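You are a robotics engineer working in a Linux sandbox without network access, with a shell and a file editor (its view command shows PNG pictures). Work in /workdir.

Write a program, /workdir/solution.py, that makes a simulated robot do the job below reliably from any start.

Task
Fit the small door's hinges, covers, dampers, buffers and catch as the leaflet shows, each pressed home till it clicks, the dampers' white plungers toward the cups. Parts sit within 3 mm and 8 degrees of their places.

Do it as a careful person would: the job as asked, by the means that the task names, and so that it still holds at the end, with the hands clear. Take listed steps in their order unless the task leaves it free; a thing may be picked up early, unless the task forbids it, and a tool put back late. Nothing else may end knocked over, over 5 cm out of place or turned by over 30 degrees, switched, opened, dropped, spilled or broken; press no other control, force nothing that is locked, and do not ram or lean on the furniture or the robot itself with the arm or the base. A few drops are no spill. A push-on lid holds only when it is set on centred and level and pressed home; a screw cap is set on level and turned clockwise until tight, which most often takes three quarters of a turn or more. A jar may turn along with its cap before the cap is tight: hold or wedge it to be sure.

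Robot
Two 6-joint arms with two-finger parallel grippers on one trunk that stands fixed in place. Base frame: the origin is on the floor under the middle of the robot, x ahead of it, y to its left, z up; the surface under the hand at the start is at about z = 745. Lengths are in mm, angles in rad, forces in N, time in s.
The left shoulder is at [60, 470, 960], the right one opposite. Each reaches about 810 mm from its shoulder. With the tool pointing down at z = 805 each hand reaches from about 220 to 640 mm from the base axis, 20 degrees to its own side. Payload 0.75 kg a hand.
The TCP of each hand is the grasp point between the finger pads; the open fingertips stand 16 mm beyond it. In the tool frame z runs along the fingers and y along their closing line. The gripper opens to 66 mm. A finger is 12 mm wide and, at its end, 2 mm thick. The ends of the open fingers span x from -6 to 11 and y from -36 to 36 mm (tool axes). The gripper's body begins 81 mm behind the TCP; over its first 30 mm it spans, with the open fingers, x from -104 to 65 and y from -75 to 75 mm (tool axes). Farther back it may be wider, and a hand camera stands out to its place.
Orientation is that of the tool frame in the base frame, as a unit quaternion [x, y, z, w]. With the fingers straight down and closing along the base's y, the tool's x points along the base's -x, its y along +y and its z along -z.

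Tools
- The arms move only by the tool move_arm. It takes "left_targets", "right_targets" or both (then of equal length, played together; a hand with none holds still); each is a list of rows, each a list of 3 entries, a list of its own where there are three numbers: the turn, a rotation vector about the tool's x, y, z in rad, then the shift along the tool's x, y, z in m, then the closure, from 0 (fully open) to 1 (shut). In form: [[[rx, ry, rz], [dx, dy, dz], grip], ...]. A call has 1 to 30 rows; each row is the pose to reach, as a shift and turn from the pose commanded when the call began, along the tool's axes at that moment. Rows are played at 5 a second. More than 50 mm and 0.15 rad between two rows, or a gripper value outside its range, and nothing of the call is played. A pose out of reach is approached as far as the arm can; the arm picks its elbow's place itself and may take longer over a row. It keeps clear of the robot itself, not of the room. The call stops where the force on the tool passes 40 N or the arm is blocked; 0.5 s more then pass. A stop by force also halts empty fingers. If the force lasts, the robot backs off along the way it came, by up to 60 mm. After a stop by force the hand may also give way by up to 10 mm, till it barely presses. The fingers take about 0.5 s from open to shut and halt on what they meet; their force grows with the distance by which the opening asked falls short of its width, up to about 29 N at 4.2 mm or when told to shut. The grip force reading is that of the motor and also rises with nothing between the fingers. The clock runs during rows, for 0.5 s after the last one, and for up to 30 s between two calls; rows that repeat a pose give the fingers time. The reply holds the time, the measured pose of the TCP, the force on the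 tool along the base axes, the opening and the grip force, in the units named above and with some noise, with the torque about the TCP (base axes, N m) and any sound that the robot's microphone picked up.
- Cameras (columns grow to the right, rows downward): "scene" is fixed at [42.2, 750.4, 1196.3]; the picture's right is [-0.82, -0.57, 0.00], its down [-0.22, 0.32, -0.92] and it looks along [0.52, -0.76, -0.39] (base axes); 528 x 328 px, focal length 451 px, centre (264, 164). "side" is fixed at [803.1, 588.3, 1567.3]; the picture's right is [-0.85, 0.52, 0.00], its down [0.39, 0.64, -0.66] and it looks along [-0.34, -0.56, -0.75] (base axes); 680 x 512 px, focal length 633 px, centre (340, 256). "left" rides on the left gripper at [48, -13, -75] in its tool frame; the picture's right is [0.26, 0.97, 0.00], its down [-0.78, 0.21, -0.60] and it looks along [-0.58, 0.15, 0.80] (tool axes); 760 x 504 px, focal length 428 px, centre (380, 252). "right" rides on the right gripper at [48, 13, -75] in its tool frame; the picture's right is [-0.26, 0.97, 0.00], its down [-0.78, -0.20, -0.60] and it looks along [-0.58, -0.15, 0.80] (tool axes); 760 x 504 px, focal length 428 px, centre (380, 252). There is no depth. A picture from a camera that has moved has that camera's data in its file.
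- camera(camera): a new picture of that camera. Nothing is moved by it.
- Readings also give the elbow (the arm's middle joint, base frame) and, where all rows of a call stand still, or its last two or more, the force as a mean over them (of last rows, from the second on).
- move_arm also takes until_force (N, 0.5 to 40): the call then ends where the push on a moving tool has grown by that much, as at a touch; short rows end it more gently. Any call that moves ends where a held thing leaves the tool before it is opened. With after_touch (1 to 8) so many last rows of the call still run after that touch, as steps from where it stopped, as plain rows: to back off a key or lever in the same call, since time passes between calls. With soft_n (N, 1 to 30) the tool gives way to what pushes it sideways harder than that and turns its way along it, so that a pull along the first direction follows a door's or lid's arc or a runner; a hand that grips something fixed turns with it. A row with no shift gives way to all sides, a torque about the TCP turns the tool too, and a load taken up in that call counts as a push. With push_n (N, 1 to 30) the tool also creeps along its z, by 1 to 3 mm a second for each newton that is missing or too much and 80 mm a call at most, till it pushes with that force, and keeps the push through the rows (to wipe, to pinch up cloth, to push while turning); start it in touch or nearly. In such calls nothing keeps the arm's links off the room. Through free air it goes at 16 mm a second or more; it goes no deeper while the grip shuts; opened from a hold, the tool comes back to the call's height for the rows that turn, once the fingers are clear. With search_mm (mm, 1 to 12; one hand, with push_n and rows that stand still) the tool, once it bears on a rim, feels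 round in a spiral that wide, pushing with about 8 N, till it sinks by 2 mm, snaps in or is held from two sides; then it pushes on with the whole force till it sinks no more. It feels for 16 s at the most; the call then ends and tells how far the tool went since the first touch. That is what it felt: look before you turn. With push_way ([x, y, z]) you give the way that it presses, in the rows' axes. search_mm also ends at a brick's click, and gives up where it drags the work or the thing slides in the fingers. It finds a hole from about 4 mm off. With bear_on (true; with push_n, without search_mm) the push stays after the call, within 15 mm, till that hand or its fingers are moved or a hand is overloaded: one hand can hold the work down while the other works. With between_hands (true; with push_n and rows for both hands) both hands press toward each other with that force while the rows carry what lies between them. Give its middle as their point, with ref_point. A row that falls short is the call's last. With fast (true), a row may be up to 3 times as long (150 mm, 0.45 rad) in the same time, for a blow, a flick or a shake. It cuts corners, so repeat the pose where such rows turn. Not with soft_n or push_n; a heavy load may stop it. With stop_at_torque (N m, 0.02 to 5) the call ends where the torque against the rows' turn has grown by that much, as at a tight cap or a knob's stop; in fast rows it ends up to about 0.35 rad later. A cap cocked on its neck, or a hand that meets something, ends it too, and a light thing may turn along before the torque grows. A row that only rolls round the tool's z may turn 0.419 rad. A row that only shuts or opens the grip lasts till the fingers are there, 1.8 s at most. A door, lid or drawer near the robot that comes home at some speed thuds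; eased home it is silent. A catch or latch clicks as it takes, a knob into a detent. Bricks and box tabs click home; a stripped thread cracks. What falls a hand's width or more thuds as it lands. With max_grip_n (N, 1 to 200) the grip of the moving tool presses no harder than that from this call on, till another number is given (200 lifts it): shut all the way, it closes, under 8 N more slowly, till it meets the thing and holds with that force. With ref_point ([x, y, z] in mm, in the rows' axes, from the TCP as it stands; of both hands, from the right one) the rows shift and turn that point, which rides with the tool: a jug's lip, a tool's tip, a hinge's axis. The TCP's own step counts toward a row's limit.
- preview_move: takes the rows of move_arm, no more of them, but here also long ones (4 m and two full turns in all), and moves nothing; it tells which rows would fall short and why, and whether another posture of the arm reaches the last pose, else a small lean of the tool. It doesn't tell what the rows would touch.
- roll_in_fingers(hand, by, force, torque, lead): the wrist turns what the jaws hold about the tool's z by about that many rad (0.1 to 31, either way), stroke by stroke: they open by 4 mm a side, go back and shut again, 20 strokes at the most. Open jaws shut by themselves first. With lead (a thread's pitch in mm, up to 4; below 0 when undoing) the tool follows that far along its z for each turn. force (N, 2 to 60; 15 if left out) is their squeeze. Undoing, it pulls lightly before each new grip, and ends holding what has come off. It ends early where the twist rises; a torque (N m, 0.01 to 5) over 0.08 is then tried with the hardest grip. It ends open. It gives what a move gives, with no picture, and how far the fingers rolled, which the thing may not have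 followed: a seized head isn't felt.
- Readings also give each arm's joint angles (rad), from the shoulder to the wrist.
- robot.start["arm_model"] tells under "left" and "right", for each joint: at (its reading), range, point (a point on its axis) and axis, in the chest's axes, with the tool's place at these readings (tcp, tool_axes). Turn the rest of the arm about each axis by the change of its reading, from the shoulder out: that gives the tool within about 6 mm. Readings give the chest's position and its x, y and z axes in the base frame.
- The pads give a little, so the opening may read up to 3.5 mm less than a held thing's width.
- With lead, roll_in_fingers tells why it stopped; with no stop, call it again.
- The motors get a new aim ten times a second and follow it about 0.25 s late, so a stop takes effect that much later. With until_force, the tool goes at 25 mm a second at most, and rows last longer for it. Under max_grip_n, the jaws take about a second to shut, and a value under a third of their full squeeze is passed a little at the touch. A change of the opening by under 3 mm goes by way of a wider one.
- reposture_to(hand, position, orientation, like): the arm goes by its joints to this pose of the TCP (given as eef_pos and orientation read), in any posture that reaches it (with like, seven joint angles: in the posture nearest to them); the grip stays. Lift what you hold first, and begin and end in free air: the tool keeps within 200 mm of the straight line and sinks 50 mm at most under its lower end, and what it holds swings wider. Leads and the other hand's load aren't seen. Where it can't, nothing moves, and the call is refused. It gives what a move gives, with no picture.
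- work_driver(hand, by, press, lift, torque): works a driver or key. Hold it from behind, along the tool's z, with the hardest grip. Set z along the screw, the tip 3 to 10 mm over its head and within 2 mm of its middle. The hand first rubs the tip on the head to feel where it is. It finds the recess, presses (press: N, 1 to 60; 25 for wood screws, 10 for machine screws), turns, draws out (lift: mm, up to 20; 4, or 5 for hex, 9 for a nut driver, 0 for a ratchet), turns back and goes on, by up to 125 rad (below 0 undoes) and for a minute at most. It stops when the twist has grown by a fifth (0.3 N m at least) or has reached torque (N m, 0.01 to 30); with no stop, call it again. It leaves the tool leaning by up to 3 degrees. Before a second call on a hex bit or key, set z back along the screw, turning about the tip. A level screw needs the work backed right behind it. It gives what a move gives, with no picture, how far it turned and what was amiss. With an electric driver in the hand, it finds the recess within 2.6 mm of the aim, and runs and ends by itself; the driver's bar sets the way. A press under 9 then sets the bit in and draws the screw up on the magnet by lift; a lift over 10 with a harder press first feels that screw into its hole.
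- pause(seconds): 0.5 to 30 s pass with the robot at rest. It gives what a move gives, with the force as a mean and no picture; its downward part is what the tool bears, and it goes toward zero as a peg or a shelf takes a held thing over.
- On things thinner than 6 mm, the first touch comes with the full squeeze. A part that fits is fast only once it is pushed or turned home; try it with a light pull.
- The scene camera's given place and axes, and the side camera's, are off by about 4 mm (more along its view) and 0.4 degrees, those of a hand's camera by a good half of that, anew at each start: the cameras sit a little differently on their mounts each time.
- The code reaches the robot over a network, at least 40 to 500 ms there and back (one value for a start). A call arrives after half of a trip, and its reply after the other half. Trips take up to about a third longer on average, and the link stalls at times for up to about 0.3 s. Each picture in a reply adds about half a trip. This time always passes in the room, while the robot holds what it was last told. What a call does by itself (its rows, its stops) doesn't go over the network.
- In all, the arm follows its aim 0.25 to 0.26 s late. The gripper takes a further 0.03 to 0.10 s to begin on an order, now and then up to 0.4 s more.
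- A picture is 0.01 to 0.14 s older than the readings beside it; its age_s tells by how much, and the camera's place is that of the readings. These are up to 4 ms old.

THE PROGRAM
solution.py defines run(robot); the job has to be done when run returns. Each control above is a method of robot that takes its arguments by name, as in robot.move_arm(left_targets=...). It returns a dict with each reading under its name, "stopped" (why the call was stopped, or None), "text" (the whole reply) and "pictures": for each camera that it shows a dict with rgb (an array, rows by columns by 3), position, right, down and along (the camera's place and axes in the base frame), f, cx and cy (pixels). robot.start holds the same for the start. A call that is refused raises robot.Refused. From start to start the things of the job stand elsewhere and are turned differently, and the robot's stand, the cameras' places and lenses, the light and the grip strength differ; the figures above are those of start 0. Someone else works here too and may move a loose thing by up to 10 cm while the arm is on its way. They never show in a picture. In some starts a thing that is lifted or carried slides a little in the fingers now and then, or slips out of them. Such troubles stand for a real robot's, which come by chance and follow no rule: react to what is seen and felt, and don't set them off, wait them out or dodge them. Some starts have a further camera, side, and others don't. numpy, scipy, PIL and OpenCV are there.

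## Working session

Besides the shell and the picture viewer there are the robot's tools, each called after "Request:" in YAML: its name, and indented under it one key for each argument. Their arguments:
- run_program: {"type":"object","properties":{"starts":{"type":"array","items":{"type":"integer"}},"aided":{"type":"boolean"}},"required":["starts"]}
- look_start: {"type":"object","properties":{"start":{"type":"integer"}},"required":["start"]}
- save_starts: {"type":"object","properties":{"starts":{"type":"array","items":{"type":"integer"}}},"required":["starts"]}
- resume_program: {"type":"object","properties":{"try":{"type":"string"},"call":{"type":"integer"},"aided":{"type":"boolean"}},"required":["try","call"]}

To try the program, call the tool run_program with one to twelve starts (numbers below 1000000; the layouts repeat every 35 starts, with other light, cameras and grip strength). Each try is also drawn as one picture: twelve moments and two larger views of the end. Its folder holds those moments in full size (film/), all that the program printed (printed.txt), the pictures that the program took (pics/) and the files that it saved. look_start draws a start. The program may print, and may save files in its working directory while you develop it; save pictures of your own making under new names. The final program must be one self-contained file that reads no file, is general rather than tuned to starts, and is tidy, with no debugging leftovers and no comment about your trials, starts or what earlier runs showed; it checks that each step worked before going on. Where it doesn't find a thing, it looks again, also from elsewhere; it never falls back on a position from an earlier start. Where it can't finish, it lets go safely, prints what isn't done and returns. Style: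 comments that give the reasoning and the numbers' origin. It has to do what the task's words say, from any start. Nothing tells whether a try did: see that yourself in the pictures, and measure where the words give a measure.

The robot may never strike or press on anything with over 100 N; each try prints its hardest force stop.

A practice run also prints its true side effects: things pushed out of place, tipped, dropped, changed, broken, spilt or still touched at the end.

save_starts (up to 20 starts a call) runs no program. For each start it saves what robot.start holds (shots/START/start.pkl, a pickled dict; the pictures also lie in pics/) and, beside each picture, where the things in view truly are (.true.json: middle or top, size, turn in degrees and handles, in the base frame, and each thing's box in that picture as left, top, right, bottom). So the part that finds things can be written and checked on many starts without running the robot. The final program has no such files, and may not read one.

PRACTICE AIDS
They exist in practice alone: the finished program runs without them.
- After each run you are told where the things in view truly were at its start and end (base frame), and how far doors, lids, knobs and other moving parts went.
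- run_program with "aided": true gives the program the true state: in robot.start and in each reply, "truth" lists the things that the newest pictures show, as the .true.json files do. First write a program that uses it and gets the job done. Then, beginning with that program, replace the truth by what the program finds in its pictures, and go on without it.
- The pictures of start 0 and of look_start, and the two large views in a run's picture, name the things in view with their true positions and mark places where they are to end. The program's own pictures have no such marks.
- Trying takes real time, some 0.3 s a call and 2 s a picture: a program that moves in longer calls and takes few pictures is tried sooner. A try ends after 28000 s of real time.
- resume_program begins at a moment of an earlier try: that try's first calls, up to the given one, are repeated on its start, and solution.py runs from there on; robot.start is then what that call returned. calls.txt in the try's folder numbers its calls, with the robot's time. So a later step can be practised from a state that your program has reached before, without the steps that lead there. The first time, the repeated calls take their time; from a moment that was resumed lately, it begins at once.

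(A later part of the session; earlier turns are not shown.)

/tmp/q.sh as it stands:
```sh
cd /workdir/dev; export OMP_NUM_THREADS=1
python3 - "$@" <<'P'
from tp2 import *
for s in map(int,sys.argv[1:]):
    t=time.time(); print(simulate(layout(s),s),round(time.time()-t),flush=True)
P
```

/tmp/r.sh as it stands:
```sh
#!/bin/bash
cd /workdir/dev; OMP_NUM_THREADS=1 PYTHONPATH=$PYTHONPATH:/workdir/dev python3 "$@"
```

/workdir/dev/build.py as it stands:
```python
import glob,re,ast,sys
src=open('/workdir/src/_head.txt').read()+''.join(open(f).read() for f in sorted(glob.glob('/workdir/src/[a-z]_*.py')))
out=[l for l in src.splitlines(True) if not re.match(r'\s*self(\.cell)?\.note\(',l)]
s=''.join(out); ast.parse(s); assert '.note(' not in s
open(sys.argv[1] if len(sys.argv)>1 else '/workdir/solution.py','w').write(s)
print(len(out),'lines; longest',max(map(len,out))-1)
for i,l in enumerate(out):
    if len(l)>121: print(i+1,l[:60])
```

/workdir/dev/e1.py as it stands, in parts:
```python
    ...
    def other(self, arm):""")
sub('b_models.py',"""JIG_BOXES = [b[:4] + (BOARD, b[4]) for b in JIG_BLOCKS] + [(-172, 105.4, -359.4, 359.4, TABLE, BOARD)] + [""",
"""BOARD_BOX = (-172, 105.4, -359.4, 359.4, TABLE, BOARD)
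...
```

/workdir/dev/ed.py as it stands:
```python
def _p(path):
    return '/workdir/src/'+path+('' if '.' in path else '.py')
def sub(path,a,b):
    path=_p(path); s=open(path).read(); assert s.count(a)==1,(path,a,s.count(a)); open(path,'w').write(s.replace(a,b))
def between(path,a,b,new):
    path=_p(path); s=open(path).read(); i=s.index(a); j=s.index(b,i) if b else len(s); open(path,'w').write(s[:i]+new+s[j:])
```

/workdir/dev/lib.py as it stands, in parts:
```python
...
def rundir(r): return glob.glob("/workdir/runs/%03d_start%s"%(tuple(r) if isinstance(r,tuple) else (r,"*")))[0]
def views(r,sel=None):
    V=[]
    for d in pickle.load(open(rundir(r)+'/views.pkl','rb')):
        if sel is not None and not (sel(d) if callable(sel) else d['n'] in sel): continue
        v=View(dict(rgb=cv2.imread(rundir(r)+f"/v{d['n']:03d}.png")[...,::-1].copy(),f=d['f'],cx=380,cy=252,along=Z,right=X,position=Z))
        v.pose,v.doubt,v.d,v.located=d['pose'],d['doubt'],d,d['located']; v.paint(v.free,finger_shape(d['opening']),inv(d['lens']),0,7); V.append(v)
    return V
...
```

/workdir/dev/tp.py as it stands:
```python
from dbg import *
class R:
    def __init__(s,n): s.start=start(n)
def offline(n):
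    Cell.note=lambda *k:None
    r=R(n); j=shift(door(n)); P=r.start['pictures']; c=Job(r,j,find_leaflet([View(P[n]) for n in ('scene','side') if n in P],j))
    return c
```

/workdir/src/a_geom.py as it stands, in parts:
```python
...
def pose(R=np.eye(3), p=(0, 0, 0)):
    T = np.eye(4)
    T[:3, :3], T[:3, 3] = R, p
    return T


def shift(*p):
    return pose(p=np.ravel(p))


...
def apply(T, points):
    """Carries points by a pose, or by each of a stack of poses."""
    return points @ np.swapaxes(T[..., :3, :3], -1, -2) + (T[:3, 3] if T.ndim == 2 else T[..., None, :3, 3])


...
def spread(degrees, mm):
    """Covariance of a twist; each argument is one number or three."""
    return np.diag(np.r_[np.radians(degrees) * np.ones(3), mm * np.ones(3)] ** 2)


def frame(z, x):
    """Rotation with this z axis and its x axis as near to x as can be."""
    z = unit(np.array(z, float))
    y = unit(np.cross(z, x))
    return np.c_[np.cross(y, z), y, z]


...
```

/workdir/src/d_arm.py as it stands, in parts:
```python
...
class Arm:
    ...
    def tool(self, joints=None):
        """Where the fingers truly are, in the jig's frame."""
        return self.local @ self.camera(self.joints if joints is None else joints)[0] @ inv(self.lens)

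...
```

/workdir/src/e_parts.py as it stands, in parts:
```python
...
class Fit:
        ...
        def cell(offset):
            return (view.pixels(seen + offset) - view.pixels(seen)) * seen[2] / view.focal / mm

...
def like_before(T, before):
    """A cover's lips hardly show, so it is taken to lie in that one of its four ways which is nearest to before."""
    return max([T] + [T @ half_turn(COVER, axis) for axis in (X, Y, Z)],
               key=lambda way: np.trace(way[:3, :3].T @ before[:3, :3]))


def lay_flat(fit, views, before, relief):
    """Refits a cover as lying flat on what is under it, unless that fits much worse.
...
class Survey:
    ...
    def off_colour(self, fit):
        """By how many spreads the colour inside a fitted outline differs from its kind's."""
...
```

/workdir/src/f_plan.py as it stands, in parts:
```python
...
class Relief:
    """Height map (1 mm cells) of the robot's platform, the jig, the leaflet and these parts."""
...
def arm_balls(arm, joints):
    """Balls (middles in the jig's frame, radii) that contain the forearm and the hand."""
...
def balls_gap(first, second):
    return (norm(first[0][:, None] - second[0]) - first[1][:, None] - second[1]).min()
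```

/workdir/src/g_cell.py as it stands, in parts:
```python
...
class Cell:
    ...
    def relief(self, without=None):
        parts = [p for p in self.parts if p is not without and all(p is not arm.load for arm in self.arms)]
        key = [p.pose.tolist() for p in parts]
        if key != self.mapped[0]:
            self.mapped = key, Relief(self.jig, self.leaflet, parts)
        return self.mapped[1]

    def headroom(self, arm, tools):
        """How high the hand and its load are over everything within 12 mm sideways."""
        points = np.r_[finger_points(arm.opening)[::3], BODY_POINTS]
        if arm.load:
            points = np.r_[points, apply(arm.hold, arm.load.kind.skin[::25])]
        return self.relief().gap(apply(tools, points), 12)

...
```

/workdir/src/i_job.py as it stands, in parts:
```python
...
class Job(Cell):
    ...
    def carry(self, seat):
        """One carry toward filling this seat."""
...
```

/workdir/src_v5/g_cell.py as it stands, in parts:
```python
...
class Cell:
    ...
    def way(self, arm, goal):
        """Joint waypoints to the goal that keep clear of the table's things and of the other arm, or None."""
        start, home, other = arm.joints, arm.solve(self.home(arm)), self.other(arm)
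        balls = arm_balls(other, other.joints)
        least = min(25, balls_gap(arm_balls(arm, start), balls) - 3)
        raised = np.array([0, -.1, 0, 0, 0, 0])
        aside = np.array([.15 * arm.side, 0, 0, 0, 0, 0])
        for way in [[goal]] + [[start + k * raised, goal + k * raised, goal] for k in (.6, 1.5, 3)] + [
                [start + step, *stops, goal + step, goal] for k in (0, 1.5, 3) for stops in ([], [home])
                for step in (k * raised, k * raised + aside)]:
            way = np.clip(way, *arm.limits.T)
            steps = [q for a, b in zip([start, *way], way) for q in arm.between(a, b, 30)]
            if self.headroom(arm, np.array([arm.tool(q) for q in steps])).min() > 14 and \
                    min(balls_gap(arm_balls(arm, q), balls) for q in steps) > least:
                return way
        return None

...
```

```bash
cd /workdir; cat dev/tp2.py dev/dry.py dev/cov.py dev/usedev.sh dev/sum.py; cat solution.py | head -120
```

```text
from tp import *
KN={k.name:k for k in KINDS.values()}
def layout(s):
    c=offline(s); f=sorted(glob.glob(f'/workdir/dev/poses_*_{s}.pkl'))[0]
    c.parts=[Part(KN[k],T) for k,T,d in pickle.load(open(f,'rb'))]; return c
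LAY=sorted({int(f.split('_')[-1][:-4]) for f in glob.glob('/workdir/dev/poses_*.pkl')})
def settle(c,k,T):
    up=max((u for u,_,_ in c.RESTS[k]),key=lambda u:u@T[2,:3]); w=T[:3,:3]@up
    R=turn(unit(np.cross(w,Z)),angle(w,Z))@T[:3,:3]; m=apply(T,k.middle); m[2]=TABLE
    return pose(R,m-[*(R@k.middle)[:2],(k.corners@R[2]).min()])
def simulate(c,s):
    txt=f'{s:2d} x{c.jig[0,3]:.0f}:'
    for seat in c.seats:
        k=seat.kind; txt+=' '+k.name[:3]
        for i in range(5):
            P=[p for p in c.parts if p.kind is k and not p.fast]; M=[c.plan(p,seat.pose) for p in P]
            j=np.argmin([m.cost if m else 1e3 for m in M]); p,m=P[j],M[j]
            if not m or m.target is None: txt+=(' TUMBLE' if m else ' FAIL')+'%s up%s'%(p.middle.round(),p.pose[2,:3].round(1)); p.pose=seat.pose; p.fast=True; break
            if i==0: txt+=' %.0f'%m.cost
            txt+=m.arm.name[0]+'~'*(not np.allclose(m.skew,np.eye(4))); p.pose=m.target@inv(GRASPS[k].tools[m.grasp])
            if not m.seating: p.pose=settle(c,k,p.pose)
            if m.seating: p.fast=True; break
        else: txt+=' LOOP'; p.pose=seat.pose; p.fast=True
    return txt
if __name__=='__main__':
    for s in LAY[int(sys.argv[1])::2]:
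        t=time.time(); print(simulate(layout(s),s),round(time.time()-t),flush=True)
# dry run of the Job's code paths with a fake robot
from tp import *
class Fake:
    class Refused(Exception): pass
    def __init__(s,n): s.start=start(n); s.r=dict(s.start); s.r['stopped']=None; s.r['text']=''
    def move_arm(s,**k):
        (h,rows),=k.items(); h=h[:-8]; a=[a for a in c.arms if a.name==h][0]
        T=s.cmd.setdefault(h,a.chain(a.aim-a.SAG)[0])@twist(np.r_[rows[-1][0],np.array(rows[-1][1])*1000]); s.cmd[h]=T
        q=a.inverse(T)+a.SAG; q=np.clip(a.joints,q-a.DRAG,q+a.DRAG); T=a.chain(q)[0]; v=rotvec(T[:3,:3]); t=norm(v)
        s.r=dict(s.r); s.r[h+'_eef_pos']=T[:3,3].tolist(); s.r[h+'_orientation']=[*(unit(v)*np.sin(t/2)),np.cos(t/2)]; s.r[h+'_opening']=max(66*(1-rows[-1][2]),s.w); s.r[h+'_force']=[0,0,0]; return s.r
    def camera(s,camera): return dict(text='',pictures={camera:s.start['pictures'][camera]})
r=Fake(8); r.cmd={}; r.w=17; Cell.note=lambda *k:None
j=shift(door(8)); c=Job(r,j,find_leaflet([View(r.start['pictures']['scene'])],j))
def lk(arm,picture,hiding=()):
    v=View(picture); v.pose=arm.camera(arm.joints)[0]; return v
Arm.look=lk
Cell.note=lambda s,w,*k: w not in('lower','press') and print(w,[x for x in k if np.ndim(x)<2] if w not in('survey','step') else '')
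c.survey([]+[t.kind for t in c.seats][:0])if 0 else None
p=Part(HINGE,pose(turn(Z,50)@turn(Y,-21),[-170,230,-5])); b=Part(BUFFER,shift(-138,110,-11)); k=Part(CATCH,shift(0,400,-21)); c.parts=[p,b,k]
c.find_hold=lambda *k:True
class F2(Fit):
    def __init__(s,kind,first,views,*k): s.pose=first; s.share=1; s.matched=s.total=np.ones(2); s.merit=1
G=Job.pick.__globals__; G['Fit']=F2; G['search']=lambda *k:None
r.w=12.5; c.fill(c.seats[0]); print(b.pose)
r.w=17; c.fill(c.seats[0]); print(c.standing(c.seats[0]))
r.w=0; c.fill(c.seats[0])
r.w=15; c.pull_nearer(c.seats[8]); r.w=19.5; c.fill(c.seats[8])
r.w=17; a=c.arms[0]; a.load=p; a.hold=inv(GRASPS[HINGE].tools[73]); t=time.time(); c.free_hands(); print(p.pose,time.time()-t)
c.parts=[p]; p.lost=True; c.survey([t.kind for t in c.seats]); c.withdraw()
from tp import *
import re
def cov(xl=6.3,dl=1.5,r=1.8,h=5.6,w=8.35):
    return Kind('cover',[rounded(-w, w, -33.85, 33.85, 0, h, r)] + [box(-8.4, 8.4, s * 31.9, s * 34, -1.5, .3) for s in (-1, 1)]+[box(xl,8.4,-32,32,-dl,.3)],[], [Z, -Z], 1.5, [(-.14, .22, -.3), (.04, .05, .12)])
def holds():
  for r in [(22,s) for s in (35,38,39,43,47,55)]+[(20,s) for s in (0,2,3,4,5,6,7,8,12,19,28,34)]:
    lines=open(rundir(r)+'/log.txt').read().split('\n'); L=pickle.load(open(rundir(r)+'/views.pkl','rb')); new=False
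    for i,l in enumerate(lines):
        if '* located cover' in l:
            new=True; m=re.findall(r'\[([^\]]*)\]',l); R0=rot(np.radians(np.array(m[-1].split(),float))); p0=np.array(m[-2].split(),float)
        if '* hold cover' in l and new and len(re.findall(r'\[([^\]]*)\]',l)[0].split())==2:
            new=False
            nn=[int(x.split()[1]) for x in lines[:i] if x.startswith('  look')][-2:]
            V=views(r,nn); name=V[0].d['h']; t,o,hold=V[1].d['tools'][name]
            m=re.findall(r'\[([^\]]*)\]',l); T=t@hold@twist(np.r_[np.radians(np.array(m[3].split(),float)),np.array(m[2].split(),float)])
            V[1].blockers=[(finger_shape(o),inv(V[1].pose)@t),(BODY,inv(V[1].pose)@t)]+[(HINGE.shape,inv(V[1].pose)@P) for k,P in V[1].d['parts'] if k=='hinge']
            if T[0,0]<0: T=T@pose(turn(Z,180))
            tr='?' if abs(p0[0]-17)>5 else int((R0[0,0]>0)!=((t@hold)[0,0]>0))
            yield r,V,T,tr
printf "import sys\nsys.path.insert(0,'/workdir/dev')\nfrom full import run\n" > /workdir/solution.py
import sys,re,glob
for d in sorted(glob.glob(f'/workdir/runs/{sys.argv[1]}_start*')):
    o=''
    for l in open(d+'/log.txt'):
        w=l.split()
        if l.startswith('=='):
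            if w[-5]=='1': o+='\n   '+''.join(x[0].upper() if x in('left','right') else x[:3] for x in w[1:-5])+':'
            else: o+=' |'
        elif '* inserted' in l: o+=' '+('S' if 'snap' in l else 'h' if 'True' in l else 'x')+('P' if 'pop' in l else '')
        elif '* move' in l: o+=' '+w[3][0]+w[4]+('' if w[5]=='True' else '>')+('' if '[0. 0. 0.]' in l else '~')
        elif '* poked' in l: o+=' k'+('S' if 'snap' in l else '')
        elif '>>' in l and 'pop' in l: o+=' POP'
        elif '>>' in l and 'snap' not in l: o+=' <'+l[8:40].strip()+'>'
        elif 'setback' in l: o+=' !'+l.split('setback:')[1].strip().replace('the ','')[:24]
        elif 'RESULT' in l: o+=' ok' if 'True' in l else ' no'
        elif 'JIG SLID' in l: o+=' SLID'
        elif '* survey' in l: o+=' sv%d'%l.count("('")
        elif l.startswith(('Not done','All parts','Traceback')): o+='\n   '+l.strip()[:60]
    print(d.split('/')[-1],o.replace('\n   ','; '))
import sys; sys.path.insert(0,'/workdir/dev'); from full import run
```

```bash
cd /workdir; (timeout 500 bash /tmp/q.sh 0 8 20 > /tmp/qa.txt 2>&1 &) ; timeout 500 bash /tmp/q.sh 12 30 24 > /tmp/qb.txt 2>&1; sleep 5; cat /tmp/qa.txt /tmp/qb.txt
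```

```text
 0 x603: hin 2l hin 2r cov 9rl cov 9lr dam 1l dam 21r~r buf 5l buf 2r cat 4r 13
12 x553: hin 1l hin 1r cov 2l cov 1r dam 9rl dam 23llr buf 2l buf 2r cat 5r 13
Traceback (most recent call last):
  File "<stdin>", line 3, in <module>
  File "/workdir/dev/tp2.py", line 4, in layout
    c=offline(s); f=sorted(glob.glob(f'/workdir/dev/poses_*_{s}.pkl'))[0]
                    ~~~~~~~~~~~~~~~~~~~~~~~~~~~~~~~~~~~~~~~~~~~~~~~~~~^^^
IndexError: list index out of range
```

```bash
cd /workdir; cat /tmp/qa.txt; ls dev/poses_* | sed 's/.*_//' | sort -n | uniq | tr '\n' ' '; timeout 400 /tmp/r.sh dry.py 2>&1 | tail -40 | cut -c1-200; cat dev/full.py dev/dbg.py
```

```text
 0 x603: hin 2l hin 2r cov 9rl cov 9lr dam 1l dam 21r~r buf 5l buf 2r cat 4r 13
0.pkl 1.pkl 2.pkl 3.pkl 4.pkl 5.pkl 6.pkl 7.pkl 8.pkl 9.pkl 10.pkl 11.pkl 12.pkl 13.pkl 14.pkl 15.pkl 16.pkl 17.pkl 18.pkl 19.pkl 20.pkl 21.pkl 22.pkl 23.pkl 24.pkl 25.pkl 26.pkl 27.pkl 28.pkl 29.pkl 31.pkl 34.pkl last look [array([1., 1.]), array([1., 1.])]
closed [12.5, np.float64(13.5)]
[[  -0.94   -0.35   -0.   -214.99]
 [   0.35   -0.94    0.    340.01]
 [  -0.      0.      1.    -24.63]
 [   0.      0.      0.      1.  ]]
room [array([ 0.47, -0.33])]
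located ['hinge', 1, array([1., 1.]), array([0., 0.])]
move ['hinge', 'left', np.float64(1.1), True, np.int64(69), 'skew', array([0., 0., 0.]), 'leans', np.float64(31.0), np.float64(10.0)]
last look [array([1., 1.]), array([1., 1.])]
closed [17, np.float64(17.7)]
inserted ['hinge', 0, np.True_, set()]
RESULT ['hinge', False, set(), array([1., 1.])]
<lib.Part object at 0x7fce9af0d2b0>
poke ['left', np.float64(20.0), array([ 7.97,  0.78, 15.  ]), np.float64(0.6437344229324211)]
poked [set(), array([ -2.1 ,   1.61, -15.93]), [0, 0, 0]]
RESULT ['hinge', False, set(), array([1., 1.])]
room [array([-0.33, -0.12])]
closed [15, 16.0]
pull [4, array([-1.7 , -3.61, -0.  ]), [0, 0, 0]]
pull [8, array([-3.41, -7.23, -0.  ]), [0, 0, 0]]
pull [12, array([ -5.11, -10.84,  -0.  ]), [0, 0, 0]]
pull [16, array([ -6.81, -14.45,  -0.  ]), [0, 0, 0]]
pull [20, array([ -8.51, -18.06,  -0.  ]), [0, 0, 0]]
pull [24, array([-10.22, -21.68,  -0.  ]), [0, 0, 0]]
pull [28, array([-11.92, -25.29,  -0.  ]), [0, 0, 0]]
pull [32, array([-13.62, -28.9 ,  -0.  ]), [0, 0, 0]]
pull [36, array([-15.32, -32.51,  -0.  ]), [0, 0, 0]]
pull [40, array([-17.02, -36.12,  -0.  ]), [0, 0, 0]]
JIG SLID []
room [array([-0.33,  0.1 ])]
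located ['catch', 1, array([1., 1.]), array([0., 0.])]
move ['catch', 'left', np.float64(12.1), False, np.int64(179), 'skew', array([0., 0., 0.]), 'leans', np.float64(35.0), np.float64(26.0)]
last look [array([1., 1.]), array([1., 1.])]
closed [19.5, np.float64(20.5)]
[[  -0.47    0.87    0.17 -251.  ]
 [  -0.81   -0.5     0.3   192.22]
 [   0.34    0.      0.94  -16.06]
 [   0.      0.      0.      1.  ]] 0.5373513698577881
survey 
from dbg import *
import lib
_run=run
def run(robot):
    sys.stdout=open('log.txt','w',1); print('layout',which(robot))
    try: _run(robot)
    finally: dump(); label('end')
from lib import *
import traceback
KINDS={'press-in hinge':HINGE,'hinge damper':DAMPER,'door buffer':BUFFER,'magnet catch':CATCH,'cup cover':COVER}
def which(robot):
    return int(os.getcwd().split('start')[-1].split('_')[0])%35
LOG=dict(n=0,L=[],label='',calls=0,F=[],S=[])
def note(s,what,*k):
    if what=='look':
        arm,view,matched,share=k
        e=untwist(inv(arm.camera(arm.joints)[0])@view.pose); n=LOG['n']; view.n=n
        print('  look',n,LOG['label'],arm.name,int(matched),round(share,2),'res',np.degrees(e[:3]),e[3:])
        cv2.imwrite(f'v{n:03d}.png',view.rgb[...,::-1],[cv2.IMWRITE_PNG_COMPRESSION,1])
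        LOG['L'].append(dict(n=n,h=arm.name,label=LOG['label'],pose=view.pose,doubt=view.doubt,f=view.focal,opening=arm.opening,lens=arm.lens,joints=arm.joints,located=view.located,matched=matched,share=share,
           tools={a.name:(a.tool(),a.opening,a.hold) for a in getattr(s,'arms',[])},parts=[(p.kind.name,p.pose) for p in s.parts])); LOG['n']+=1
        pickle.dump(LOG['L'],open('views.pkl','wb'))
    elif what=='step': label(f'{k[0].name[4:]} {k[0].tries}'); dump()
    elif what=='lower':
        a,left,e,tilt=k; print('     low %.1f'%left,e[:2],np.degrees(tilt).round(1),'F',np.round(a.force,1),'u',((a.aim-a.joints)*1000).round().astype(int))
    elif what=='press':
        a,f,sank=k; print('     prs %.1f sank %.2f'%(f,sank),'F',np.round(a.force,1),'at',apply(a.tool()@a.hold,np.zeros(3)) if a.load else apply(a.tool(),NIP),a.opening)
    else: print(' *',what,*[fmt(x) if getattr(x,'shape',0)==(4,4) else x for x in k])
Cell.note=note
_call=Cell.call
def call(s,name,**kw):
    r=_call(s,name,**kw); LOG['calls']+=1
    extra=[l for l in r['text'].split('\n') if not l.startswith(('left_','right_','time_s','chest','stops so far')) and 'mean force' not in l and 'joints allow' not in l and l]
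    if extra or r['stopped']: print('   >>',extra or r['stopped'])
    return r
Cell.call=call
_looks=Cell.looks
def looks(s,arms,without=None):
    cam=s.robot.camera
    class R:
        def __getattr__(self,k): return getattr(robot,k)
        def camera(self,**kw):
            r=cam(**kw)
            if 'heard' in r['text']: print('   >> CAMERA',r['text'])
            return r
    robot=s.robot; s.robot=R()
    try: return _looks(s,arms,without)
    finally: s.robot=robot
Cell.looks=looks
_follow=Arm.follow
def follow(a,path,*k,**kw):
    q0=a.joints; r=_follow(a,path,*k,**kw); LOG['F'].append((a.name,LOG['label'],q0,np.array(path),a.joints,a.load is not None)); pickle.dump(LOG['F'],open('follow.pkl','wb')); return r
Arm.follow=follow
_play=Arm.play
def play(a,aims,*k):
    q0,a0=a.joints,a.aim; r=_play(a,aims,*k); LOG['S'].append((a.name,LOG['label'],len(aims),q0,a0,a.aim,a.joints,np.array(a.force),a.cell.reply['time_s'])); return r
Arm.play=play
def dump(): pickle.dump(LOG['S'],open('steps.pkl','wb'))
def label(t): LOG['label']=t; print('==',t,'calls',LOG['calls'],'cpu',round(time.process_time()))
def fmt(T): e=untwist(T); return f'{e[3:]} deg {np.degrees(e[:3]).round(1)}'
```

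```bash
cd /workdir; sleep 20; cat /tmp/qa.txt; ps aux | grep python | head; python3 dev/build.py /tmp/built.py; wc /tmp/built.py
```

```text
 0 x603: hin 2l hin 2r cov 9rl cov 9lr dam 1l dam 21r~r buf 5l buf 2r cat 4r 13
 8 x603: hin 8ll hin 1r cov 2l cov 2r dam 1l dam 3r buf 4l buf 3r cat FAIL[ -18. -353.  -10.] up[-0. -0.  1.] 19
20 x603: hin 2l hin TUMBLE[ 128. -324.  -17.] up[0.3 0.5 0.8] cov 5l cov 12rr dam 10rl dam 13lr buf 2l buf 6r cat 11rl 24
agent     8443  0.0  0.0   4320  2664 ?        S    05:34   0:00 grep python
2122 lines; longest 123
553         A tint is three logarithms, of red over green, blue 
844         """The true aim wanders by millimetres as the arm mo
897             if self.cell.heard or (-(level or 3) - .04 * wai
1079     fits = sorted((Fit(kind, g, views, mm * np.array([2, 2, 
1190                 ranked = sorted(fits + [(fit.share - .08 * m
1309          for x, z in ((15, 0), (-15, 0), (30, 0), (-30, 0), 
1449         least, lowest = min(25, balls_gap(arm_balls(arm, sta
1610                 if kind is COVER:      # one that was not se
1698             return costs.min(1), lambda side, grasp: tools[s
1742         """Shuts the fingers gently on something this wide; 
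1788         firm, slid = (carry @ spread(*sizes) @ carry.T for s
1836         """Sets the held part down on a free spot, as nearly
  2122  15038 112143 /tmp/built.py
```

```bash
cd /workdir; awk 'length>120 {print FILENAME": "FNR": "$0}' /tmp/built.py; grep -n "A tint is" -B3 -A6 src/c_view.py
```

```text
/tmp/built.py: 553:         A tint is three logarithms, of red over green, blue over green and green, so no camera's colour cast shows in it.
/tmp/built.py: 844:         """The true aim wanders by millimetres as the arm moves; in free air, how the joints followed tells where it is."""
/tmp/built.py: 897:             if self.cell.heard or (-(level or 3) - .04 * waited < left < .5 and astray < 0) or (left < -3 and not level):
/tmp/built.py: 1079:     fits = sorted((Fit(kind, g, views, mm * np.array([2, 2, 1.3, .8, .5, .3])) for g in guesses), key=lambda f: -f.merit)
/tmp/built.py: 1190:                 ranked = sorted(fits + [(fit.share - .08 * max(self.off_colour(fit) - 1.5, 0), fit)], key=lambda f: -f[0])
/tmp/built.py: 1309:          for x, z in ((15, 0), (-15, 0), (30, 0), (-30, 0), (0, 22), (0, -22), (18, 18), (18, -18), (-18, 18), (-18, -18))]
/tmp/built.py: 1449:         least, lowest = min(25, balls_gap(arm_balls(arm, start), balls) - 3), min(14, self.headroom(arm, arm.tool()) - 3)
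/tmp/built.py: 1610:                 if kind is COVER:      # one that was not seen before is first tried as it lies, without turning it round
/tmp/built.py: 1698:             return costs.min(1), lambda side, grasp: tools[side, grasps.neighbours[costs[side, :, grasp].argmin(), grasp]]
/tmp/built.py: 1742:         """Shuts the fingers gently on something this wide; False if they end otherwise. The pads give by up to 3.5 mm."""
/tmp/built.py: 1788:         firm, slid = (carry @ spread(*sizes) @ carry.T for sizes in (([.6, 1, .6], .4), ([1.5, 8, 1.5], [2.5, .8, 2.5])))
/tmp/built.py: 1836:         """Sets the held part down on a free spot, as nearly upright as the hand can turn it, or else in another rest."""
143-    def tints(self):
144-        """At half size: each pixel's tint against the board, against its own backdrop, and where that can be told.
145-
146:        A tint is three logarithms, of red over green, blue over green and green, so no camera's colour cast shows in it.
147-        """
148-        face, lines = self.backdrop()
149-        tint = np.log(cv2.resize(self.image, face.shape[::-1], interpolation=cv2.INTER_AREA) + 15)
150-        tint = tint @ np.array([[1, 0, 0], [-1, -1, 1], [0, 1, 0]], 'f4')
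151-        plain = ~lines & (cv2.resize(self.free.astype('f4'), face.shape[::-1]) > .99)
152-        usual = np.zeros((256, 3), 'f4')
```

```bash
cd /workdir; cat > /tmp/e2.py <<'E'
from ed import *
B,C,D,E,F,G,I=('b_models','c_view','d_arm','e_parts','f_plan','g_cell','i_job')
sub(C,"green and green, so no camera's colour cast shows in it.","green and green, so a colour cast drops out.")
sub(D,'"""The true aim wanders by millimetres as the arm moves; in free air, how the joints followed tells where it is."""',
 '"""The true aim wanders by millimetres as the arm moves; in free air, the joints\' motion tells where it is."""')
sub(D,"""            if self.cell.heard or (-(level or 3) - .04 * waited < left < .5 and astray < 0) or (left < -3 and not level):
""","""            there = -(level or 3) - .04 * waited < left < .5 and astray < 0
            if self.cell.heard or there or (left < -3 and not level):
""")
sub(E,"""    fits = sorted((Fit(kind, g, views, mm * np.array([2, 2, 1.3, .8, .5, .3])) for g in guesses), key=lambda f: -f.merit)
""","""    fits = [Fit(kind, guess, views, mm * np.array([2, 2, 1.3, .8, .5, .3])) for guess in guesses]
    fits.sort(key=lambda f: -f.merit)
""")
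sub(E,"""                ranked = sorted(fits + [(fit.share - .08 * max(self.off_colour(fit) - 1.5, 0), fit)], key=lambda f: -f[0])
""","""                fits.append((fit.share - .08 * max(self.off_colour(fit) - 1.5, 0), fit))
                ranked = sorted(fits, key=lambda f: -f[0])
""")
sub(F,"""         for x, z in ((15, 0), (-15, 0), (30, 0), (-30, 0), (0, 22), (0, -22), (18, 18), (18, -18), (-18, 18), (-18, -18))]""",
"""         for x, z in [(15, 0), (-15, 0), (30, 0), (-30, 0), (0, 22), (0, -22), *itertools.product((18, -18), repeat=2)]]""")
sub(G,"""        least, lowest = min(25, balls_gap(arm_balls(arm, start), balls) - 3), min(14, self.headroom(arm, arm.tool()) - 3)
""","""        least = min(25, balls_gap(arm_balls(arm, start), balls) - 3)
        lowest = min(14, self.headroom(arm, arm.tool()) - 3)
""")
sub(G,"# one that was not seen before is first tried as it lies, without turning it round","# one that is new is first tried as it lies, without turning it round")
sub(I,"""            return costs.min(1), lambda side, grasp: tools[side, grasps.neighbours[costs[side, :, grasp].argmin(), grasp]]
""","""            swung = costs.argmin(1)
            return costs.min(1), lambda side, grasp: tools[side, grasps.neighbours[swung[side, grasp], grasp]]
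""")
sub(I,'"""Shuts the fingers gently on something this wide; False if they end otherwise. The pads give by up to 3.5 mm."""','"""Shuts the fingers gently on something this wide; False if they end otherwise. The pads give by 3.5 mm."""')
sub(I,"""        firm, slid = (carry @ spread(*sizes) @ carry.T for sizes in (([.6, 1, .6], .4), ([1.5, 8, 1.5], [2.5, .8, 2.5])))
""","""        firm = carry @ spread([.6, 1, .6], .4) @ carry.T
        slid = carry @ spread([1.5, 8, 1.5], [2.5, .8, 2.5]) @ carry.T
""")
sub(I,'"""Sets the held part down on a free spot, as nearly upright as the hand can turn it, or else in another rest."""','"""Sets the held part on a free spot, as nearly upright as the hand can turn it, or else in another rest."""')
E
/tmp/r.sh /tmp/e2.py; python3 dev/build.py /tmp/built.py; cp -r src src_v6; bash dev/usedev.sh; cat dev/lib.py | head -30
```

```text
2128 lines; longest 120
import glob,sys
_src=''.join(open(f).read() for f in sorted(glob.glob('/workdir/src/[a-z]_*.py')))
import linecache; linecache.cache['SOL']=(len(_src),None,_src.splitlines(True),'SOL')
exec(compile(_src,'SOL','exec'))
np.set_printoptions(precision=2,suppress=True,linewidth=170)
import pickle,json,time,os
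sys.path.insert(0,'/workdir'); from mont import mont
def start(s): return pickle.load(open(f'/workdir/shots/{s%35}/start.pkl','rb'))
def truth(s):
    th={}
    for f in glob.glob(f'/workdir/shots/{s%35}/pics/*.true.json'):
        for t in json.load(open(f))['things']: th[(t['name'],tuple(t['centre']))]=t
    return list(th.values())
def door(s):
    c=np.mean([t['centre'] for t in truth(s) if t['name']=='cup cover'],0); return np.array([c[0]-17,c[1],776.])
def draw(v,items,sc=1,col=(255,0,0),blockers=()):
    im=cv2.resize(v.rgb,None,fx=sc,fy=sc,interpolation=cv2.INTER_CUBIC)
    for shape,T in items:
        for p in (v.samples(shape,T,blockers)[1]+.5)*sc-.5: cv2.circle(im,tuple(int(a) for a in p*16),10 if sc<2 else 14,col,-1,cv2.LINE_AA,4)
    return im[...,::-1].copy()
def save(name,ims,cols,sc=1): cv2.imwrite(f'/workdir/v/{name}.png',mont(ims,cols,sc))
def rundir(r): return glob.glob("/workdir/runs/%03d_start%s"%(tuple(r) if isinstance(r,tuple) else (r,"*")))[0]
def views(r,sel=None):
    V=[]
    for d in pickle.load(open(rundir(r)+'/views.pkl','rb')):
        if sel is not None and not (sel(d) if callable(sel) else d['n'] in sel): continue
        v=View(dict(rgb=cv2.imread(rundir(r)+f"/v{d['n']:03d}.png")[...,::-1].copy(),f=d['f'],cx=380,cy=252,along=Z,right=X,position=Z))
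        v.pose,v.doubt,v.d,v.located=d['pose'],d['doubt'],d,d['located']; v.paint(v.free,finger_shape(d['opening']),inv(d['lens']),0,7); V.append(v)
    return V
def overlay(v):
```

```bash
cd /workdir; grep -n "located cover" -B3 runs/022_start47/log.txt | cut -c1-200 | grep -v low | head -50; cat > /tmp/t1.py <<'E'
from tp import *
import re
c=offline(12); 
for r in [(22,s) for s in (47,35,38,39,43,55)]:
    lines=open(rundir(r)+'/log.txt').read().split('\n')
    for i,l in enumerate(lines):
        if '* located cover' in l:
            m=re.findall(r'\[([^\]]*)\]',l); T=pose(rot(np.radians(np.array(m[-1].split(),float))),np.array(m[-2].split(),float))
            nn=[int(x.split()[1]) for x in lines[:i] if x.startswith('  look')][-3:]
            V=views(r,nn)
            for v in V: v.blockers=[(JIG,inv(v.pose))]
            f=Fit(COVER,T,V,(2,2,1.4,1,.7,.5))
            g=lay_flat(f,V,T,Relief(c.jig,c.leaflet,[]))
            print(r,nn,T[:3,3],T[2,:3],round(f.share,2),'->',g.pose[:3,3],g.pose[2,:3],round(g.share,2))
E
/tmp/r.sh /tmp/t1.py
```

```text
167-  look 30 left cover 1 left 170 0.83 res [0.03 0.01 0.01] [-0.01  0.02  0.04]
168-  look 31 left cover 1 left 74 0.84 res [ 0.01 -0.01  0.01] [ 0.   -0.27 -0.09]
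169-  look 32 left cover 1 left 173 0.85 res [ 0.03  0.03 -0.06] [ 0.15 -0.19  0.17]
170: * located cover 0.74 [65. 84. 72.] [0.3 1.4] [ 16.07 245.2  -10.43] deg [ 21.4   0.8 178.5]
--
206-  look 48 left cover 2 right 376 0.89 res [-0.   -0.05  0.  ] [-0.    0.02 -0.12]
207-  look 49 left cover 2 right 193 0.94 res [ 0.    0.02 -0.01] [ 0.09  0.   -0.14]
208-  look 50 left cover 2 right 304 0.94 res [-0.   -0.01  0.02] [-0.09 -0.01 -0.12]
209: * located cover 0.83 [ 75. 104.  95.] [0.1 0.5] [  16.87 -245.02   -9.83] deg [  -2.5   -0.  -180. ]
--
244-  look 53 left cover 3 right 21 0.59 res [0. 0. 0.] [0. 0. 0.]
245-  look 54 left cover 3 right 37 0.83 res [-0.01  0.01 -0.05] [-0.08 -0.14  0.17]
246-  look 55 left cover 3 right 138 0.95 res [-0.04  0.03 -0.02] [ 0.08  0.1  -0.02]
247: * located cover 0.83 [64. 97. 90.] [ 0.7 12. ] [-214.67   -0.03  -28.42] deg [-19.    0.5 178.5]
--
304-  look 61 right cover 1 left 225 0.78 res [ 0.03 -0.01 -0.  ] [ 0.04  0.   -0.07]
305-  look 62 right cover 1 left 31 0.84 res [-0.02 -0.02 -0.03] [-0.22  0.21 -0.1 ]
306-  look 63 right cover 1 left 98 0.83 res [-0.   -0.01  0.02] [-0.1  -0.1  -0.25]
307: * located cover 0.72 [72. 76. 68.] [1.1 8.5] [ 49.26 231.43 -16.16] deg [  4.3  22.3 -19.7]
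--
342-  look 66 right cover 2 right 14 0.58 res [0. 0. 0.] [0. 0. 0.]
343-  look 67 right cover 2 right 49 0.89 res [ 0.02 -0.02  0.02] [-0.06  0.05 -0.02]
344-  look 68 right cover 2 right 131 0.92 res [ 0.06 -0.01 -0.01] [ 0.01 -0.12 -0.02]
345: * located cover 0.82 [81. 88. 85.] [0.7 0.4] [-214.6    -1.59  -28.02] deg [ -0.    0.5 179.3]
(22, 47) [30, 31, 32] [ 16.07 245.2  -10.43] [0.24 0.01 0.97] 0.7 -> [ 16.81 245.09  -9.82] [ 0. -0.  1.] 0.8
(22, 47) [48, 49, 50] [  16.87 -245.02   -9.83] [0.03 0.   1.  ] 0.8 -> [  16.9  -245.01   -9.85] [0.01 0.   1.  ] 0.8
(22, 47) [53, 54, 55] [-214.67   -0.03  -28.42] [-0.21  0.    0.98] 0.84 -> [-215.11   -0.    -29.06] [0.01 0.   1.  ] 0.83
(22, 47) [61, 62, 63] [ 49.26 231.43 -16.16] [-0.38  0.01  0.92] 0.72 -> [ 49.99 231.23 -18.3 ] [-0.02  0.01  1.  ] 0.69
(22, 47) [66, 67, 68] [-214.6    -1.59  -28.02] [-0.    0.01  1.  ] 0.77 -> [-214.58   -1.49  -28.43] [0.   0.01 1.  ] 0.77
(22, 35) [30, 31, 32] [ 17.01 245.03  -9.77] [0.01 0.   1.  ] 0.85 -> [ 16.95 245.03  -9.74] [ 0. -0.  1.] 0.85
(22, 35) [34, 35, 36] [ 16.98 245.05  -9.71] [ 0.01 -0.    1.  ] 0.85 -> [ 16.89 245.03  -9.65] [-0. -0.  1.] 0.85
(22, 35) [38, 39, 40] [ 19.52 246.8   -9.71] [ 0.01 -0.    1.  ] 0.8 -> [ 19.35 246.74  -9.56] [-0. -0.  1.] 0.8
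(22, 35) [56, 57, 58] [  16.92 -245.17   -9.95] [0.02 0.   1.  ] 0.77 -> [  16.93 -245.17   -9.92] [0.01 0.   1.  ] 0.77
(22, 38) [30, 31, 32] [ 16.82 244.81  -9.8 ] [0.01 0.   1.  ] 0.79 -> [ 16.82 244.81  -9.81] [0. 0. 1.] 0.79
(22, 38) [46, 47, 48] [  16.98 -245.19   -9.78] [-0.01 -0.    1.  ] 0.78 -> [  17.   -245.19   -9.78] [-0. -0.  1.] 0.79
(22, 39) [35, 36, 37] [ 16.9  245.05  -9.77] [0.01 0.   1.  ] 0.84 -> [ 16.84 245.06  -9.75] [0.01 0.   1.  ] 0.84
(22, 39) [43, 44, 45] [  16.89 -245.06   -9.85] [-0.03 -0.    1.  ] 0.79 -> [  16.97 -245.05   -9.84] [-0.01 -0.    1.  ] 0.78
(22, 39) [69, 70, 71] [ -59.66 -110.1     3.99] [0.01 0.   1.  ] 0.83 -> [ -59.69 -110.18    2.89] [-0.01 -0.04  1.  ] 0.76
(22, 43) [35, 36, 37] [ 16.83 245.01  -9.6 ] [ 0.01 -0.    1.  ] 0.84 -> [ 16.75 245.    -9.57] [-0. -0.  1.] 0.84
(22, 43) [42, 43, 44] [-225.82  244.17  -29.53] [-0.23 -0.    0.97] 0.77 -> [-226.15  243.98  -25.68] [-0.03 -0.01 -1.  ] 0.71
(22, 43) [50, 51, 52] [  16.93 -245.11   -9.88] [-0.02  0.    1.  ] 0.83 -> [  16.98 -245.1    -9.89] [-0. -0.  1.] 0.84
(22, 55) [46, 47, 48] [ 17.02 245.22  -9.86] [-0.  0.  1.] 0.72 -> [ 16.95 245.21  -9.82] [0. 0. 1.] 0.72
(22, 55) [54, 55, 56] [  16.89 -244.88   -9.82] [-0.02  0.01  1.  ] 0.71 -> [  16.89 -244.9    -9.79] [-0.01  0.    1.  ] 0.71
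```

```bash
cd /workdir; grep -h "setback:" runs/02[0-2]_start*/log.txt | sort | uniq -c | sort -rn; grep -l "cover does not enter" runs/*/log.txt; grep -c "slipped" runs/02*/log.txt | grep -v ":0"; python3 dev/sum.py 022; python3 dev/sum.py 021
```

```text
     14 setback: no way to take the damper
     14 setback: no clear way
      2 setback: the fingers missed the cover
      2 setback: the arm fell short
      1 setback: the damper is not where it was
      1 setback: the damper has moved
      1 setback: the damper does not sit squarely in the fingers
      1 setback: the cover has slid too far in the fingers
      1 setback: the cover does not enter
      1 setback: the buffer is not where it was
      1 setback: stopped in row 9 (left hand): the held thing left the tool; the commanded pose is now the measured one
runs/022_start47/log.txt
runs/020_start7/log.txt:1
runs/022_start47/log.txt:1
022_start35 ; Lhin: sv9 l1.6 S ok; Rhin: r2.2 S ok; Lcov: l2.7 !fingers missed cover | l2.9 !fingers missed cover | l4.6 S POP no | kS ok | k ok; Rcov: r0.9 S ok; Ldam: l0.3 !damper does not sit squa | <stopped in row 1 (left hand): th> l1.0 S ok; Rdam: r18.2>~ !damper has moved | !damper is not where it w | sv9 !no way to take damper | !no way to take damper | !no way to take damper | !no way to take damper | !no way to take damper | !no way to take damper | !no way to take damper | !no way to take damper | !no way to take damper | !no way to take damper | !no way to take damper | !no way to take damper | !no way to take damper | !no way to take damper; Not done: the right damper, the left buffer, the right buffe |
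022_start38 ; Lhin: sv9 l1.2 S ok; Rhin: r0.2 S ok; Lcov: l1.1 S POP no | kS ok | k ok; Rcov: r0.7 S ok; Ldam: l0.1 S ok; Rdam: r0.1 S ok; Lbuf: r9.3> | l1.7 S POP no | kS ok; Rbuf: l20.4> | r9.9> | r3.7 h <right hand out of reach, approac> !arm fell short | kS ok; cat: r3.9 h <right hand out of reach, approac> !arm fell short | kS ok; All parts are home. |
022_start39 ; Lhin: sv9 r3.9 S ok; Rhin: r9.9> | r0.5 S ok; Lcov: l1.0 S ok; Rcov: r0.8 h h h h h h no | k no | k no | r1.7 h h h h h h no | kS ok; Ldam: l0.1 S ok; Rdam: r0.9 S ok; Lbuf: l2.2 S POP no | kS ok; Rbuf: l8.8> | !buffer is not where it w | sv9 r10.2> | r3.8 h no | kS ok; cat: r15.2> | r2.6 S ok; All parts are home. |
022_start43 ; Lhin: sv9 l6.9> | l0.7 S ok; Rhin: r1.1 S ok; Lcov: l1.8 !cover has slid too far i | l7.7 S ok; Rcov: r1.3 h h h h h h no | kS ok; Ldam: l0.5 S ok; Rdam: r1.2 S ok; Lbuf: l2.9 S ok; Rbuf: r2.4 h no | kS ok; cat: SLID SLID r4.8 h no | kS ok; All parts are home. |
022_start47 ; Lhin: sv9 l0.6 S ok; Rhin: r0.4 S ok; Lcov: l2.7 <stopped in row 9 (left hand): th> !stopped in row 9 (left h | sv9 r8.2> | l7.8~ S ok; Rcov: l16.4>~ | r0.7 x x x x x x !cover does not enter | !no clear way | !no clear way | !no clear way | !no clear way | !no clear way | !no clear way | !no clear way | !no clear way | !no clear way | !no clear way | !no clear way | !no clear way | !no clear way | !no clear way; Not done: the right cover, the left damper, the right damper |
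022_start55 ; Lhin: sv9 l1.4 S ok; Rhin: r6.9> | r73.4>~ | r1.5 S ok; Lcov: l0.8 S ok; Rcov: r4.6 S ok; Ldam: l0.1 S ok; Rdam: l11.9> | r1.0 S ok; Lbuf: l1.6 x S ok; Rbuf: r4.2 h no | kS ok; cat: r11.2> | l4.5 S ok; All parts are home. |
021_start45  | sv9
021_start48  | sv9
021_start49  | sv9
021_start50  | sv9
021_start51  | sv9
021_start53  | sv9
021_start56  | sv9
021_start57  | sv9
021_start59  | sv9
021_start61  | sv9
021_start62  | sv9
021_start66  | sv9
```

```bash
cd /workdir; cat > /tmp/e3.py <<'E'
from ed import *
B,C,D,E,F,G,I=('b_models','c_view','d_arm','e_parts','f_plan','g_cell','i_job')
between(E,"def lay_flat(","class Survey:",'''def lay_flat(fit, views, before, relief):
    """A cover's outline tells little about its roll: it is refitted as lying flat, unless that fits much worse."""
    along = fit.pose[:3, 1]
    T = like_before(pose(frame(Z - along * along[2], np.cross(along, Z)), fit.middle) @ shift(-COVER.middle), before)
    T = shift(0, 0, -relief.gap(apply(T, COVER.skin), 0)) @ T
    flat = Fit(COVER, T, views, (2, 1.4, 1, .7, .5), (T, spread([3, 1, 5], [3, 3, .5])))
    return flat if flat.share > fit.share - .1 else Fit(COVER, like_before(fit.pose, before), views, (1, .7, .5))


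''')
E
/tmp/r.sh /tmp/e3.py; /tmp/r.sh /tmp/t1.py | cut -c1-150 | head -8
```

```text
(22, 47) [30, 31, 32] [ 16.07 245.2  -10.43] [0.24 0.01 0.97] 0.7 -> [ 16.81 245.09  -9.82] [ 0. -0.  1.] 0.8
(22, 47) [48, 49, 50] [  16.87 -245.02   -9.83] [0.03 0.   1.  ] 0.8 -> [  16.9  -245.01   -9.85] [0.01 0.   1.  ] 0.8
(22, 47) [53, 54, 55] [-214.67   -0.03  -28.42] [-0.21  0.    0.98] 0.84 -> [-215.11   -0.    -29.06] [0.01 0.   1.  ] 0.83
(22, 47) [61, 62, 63] [ 49.26 231.43 -16.16] [-0.38  0.01  0.92] 0.72 -> [ 49.99 231.23 -18.3 ] [-0.02  0.01  1.  ] 0.69
(22, 47) [66, 67, 68] [-214.6    -1.59  -28.02] [-0.    0.01  1.  ] 0.77 -> [-214.58   -1.49  -28.43] [0.   0.01 1.  ] 0.77
(22, 35) [30, 31, 32] [ 17.01 245.03  -9.77] [0.01 0.   1.  ] 0.85 -> [ 16.95 245.03  -9.74] [ 0. -0.  1.] 0.85
(22, 35) [34, 35, 36] [ 16.98 245.05  -9.71] [ 0.01 -0.    1.  ] 0.85 -> [ 16.89 245.03  -9.65] [-0. -0.  1.] 0.85
(22, 35) [38, 39, 40] [ 19.52 246.8   -9.71] [ 0.01 -0.    1.  ] 0.8 -> [ 19.35 246.74  -9.56] [-0. -0.  1.] 0.8
```

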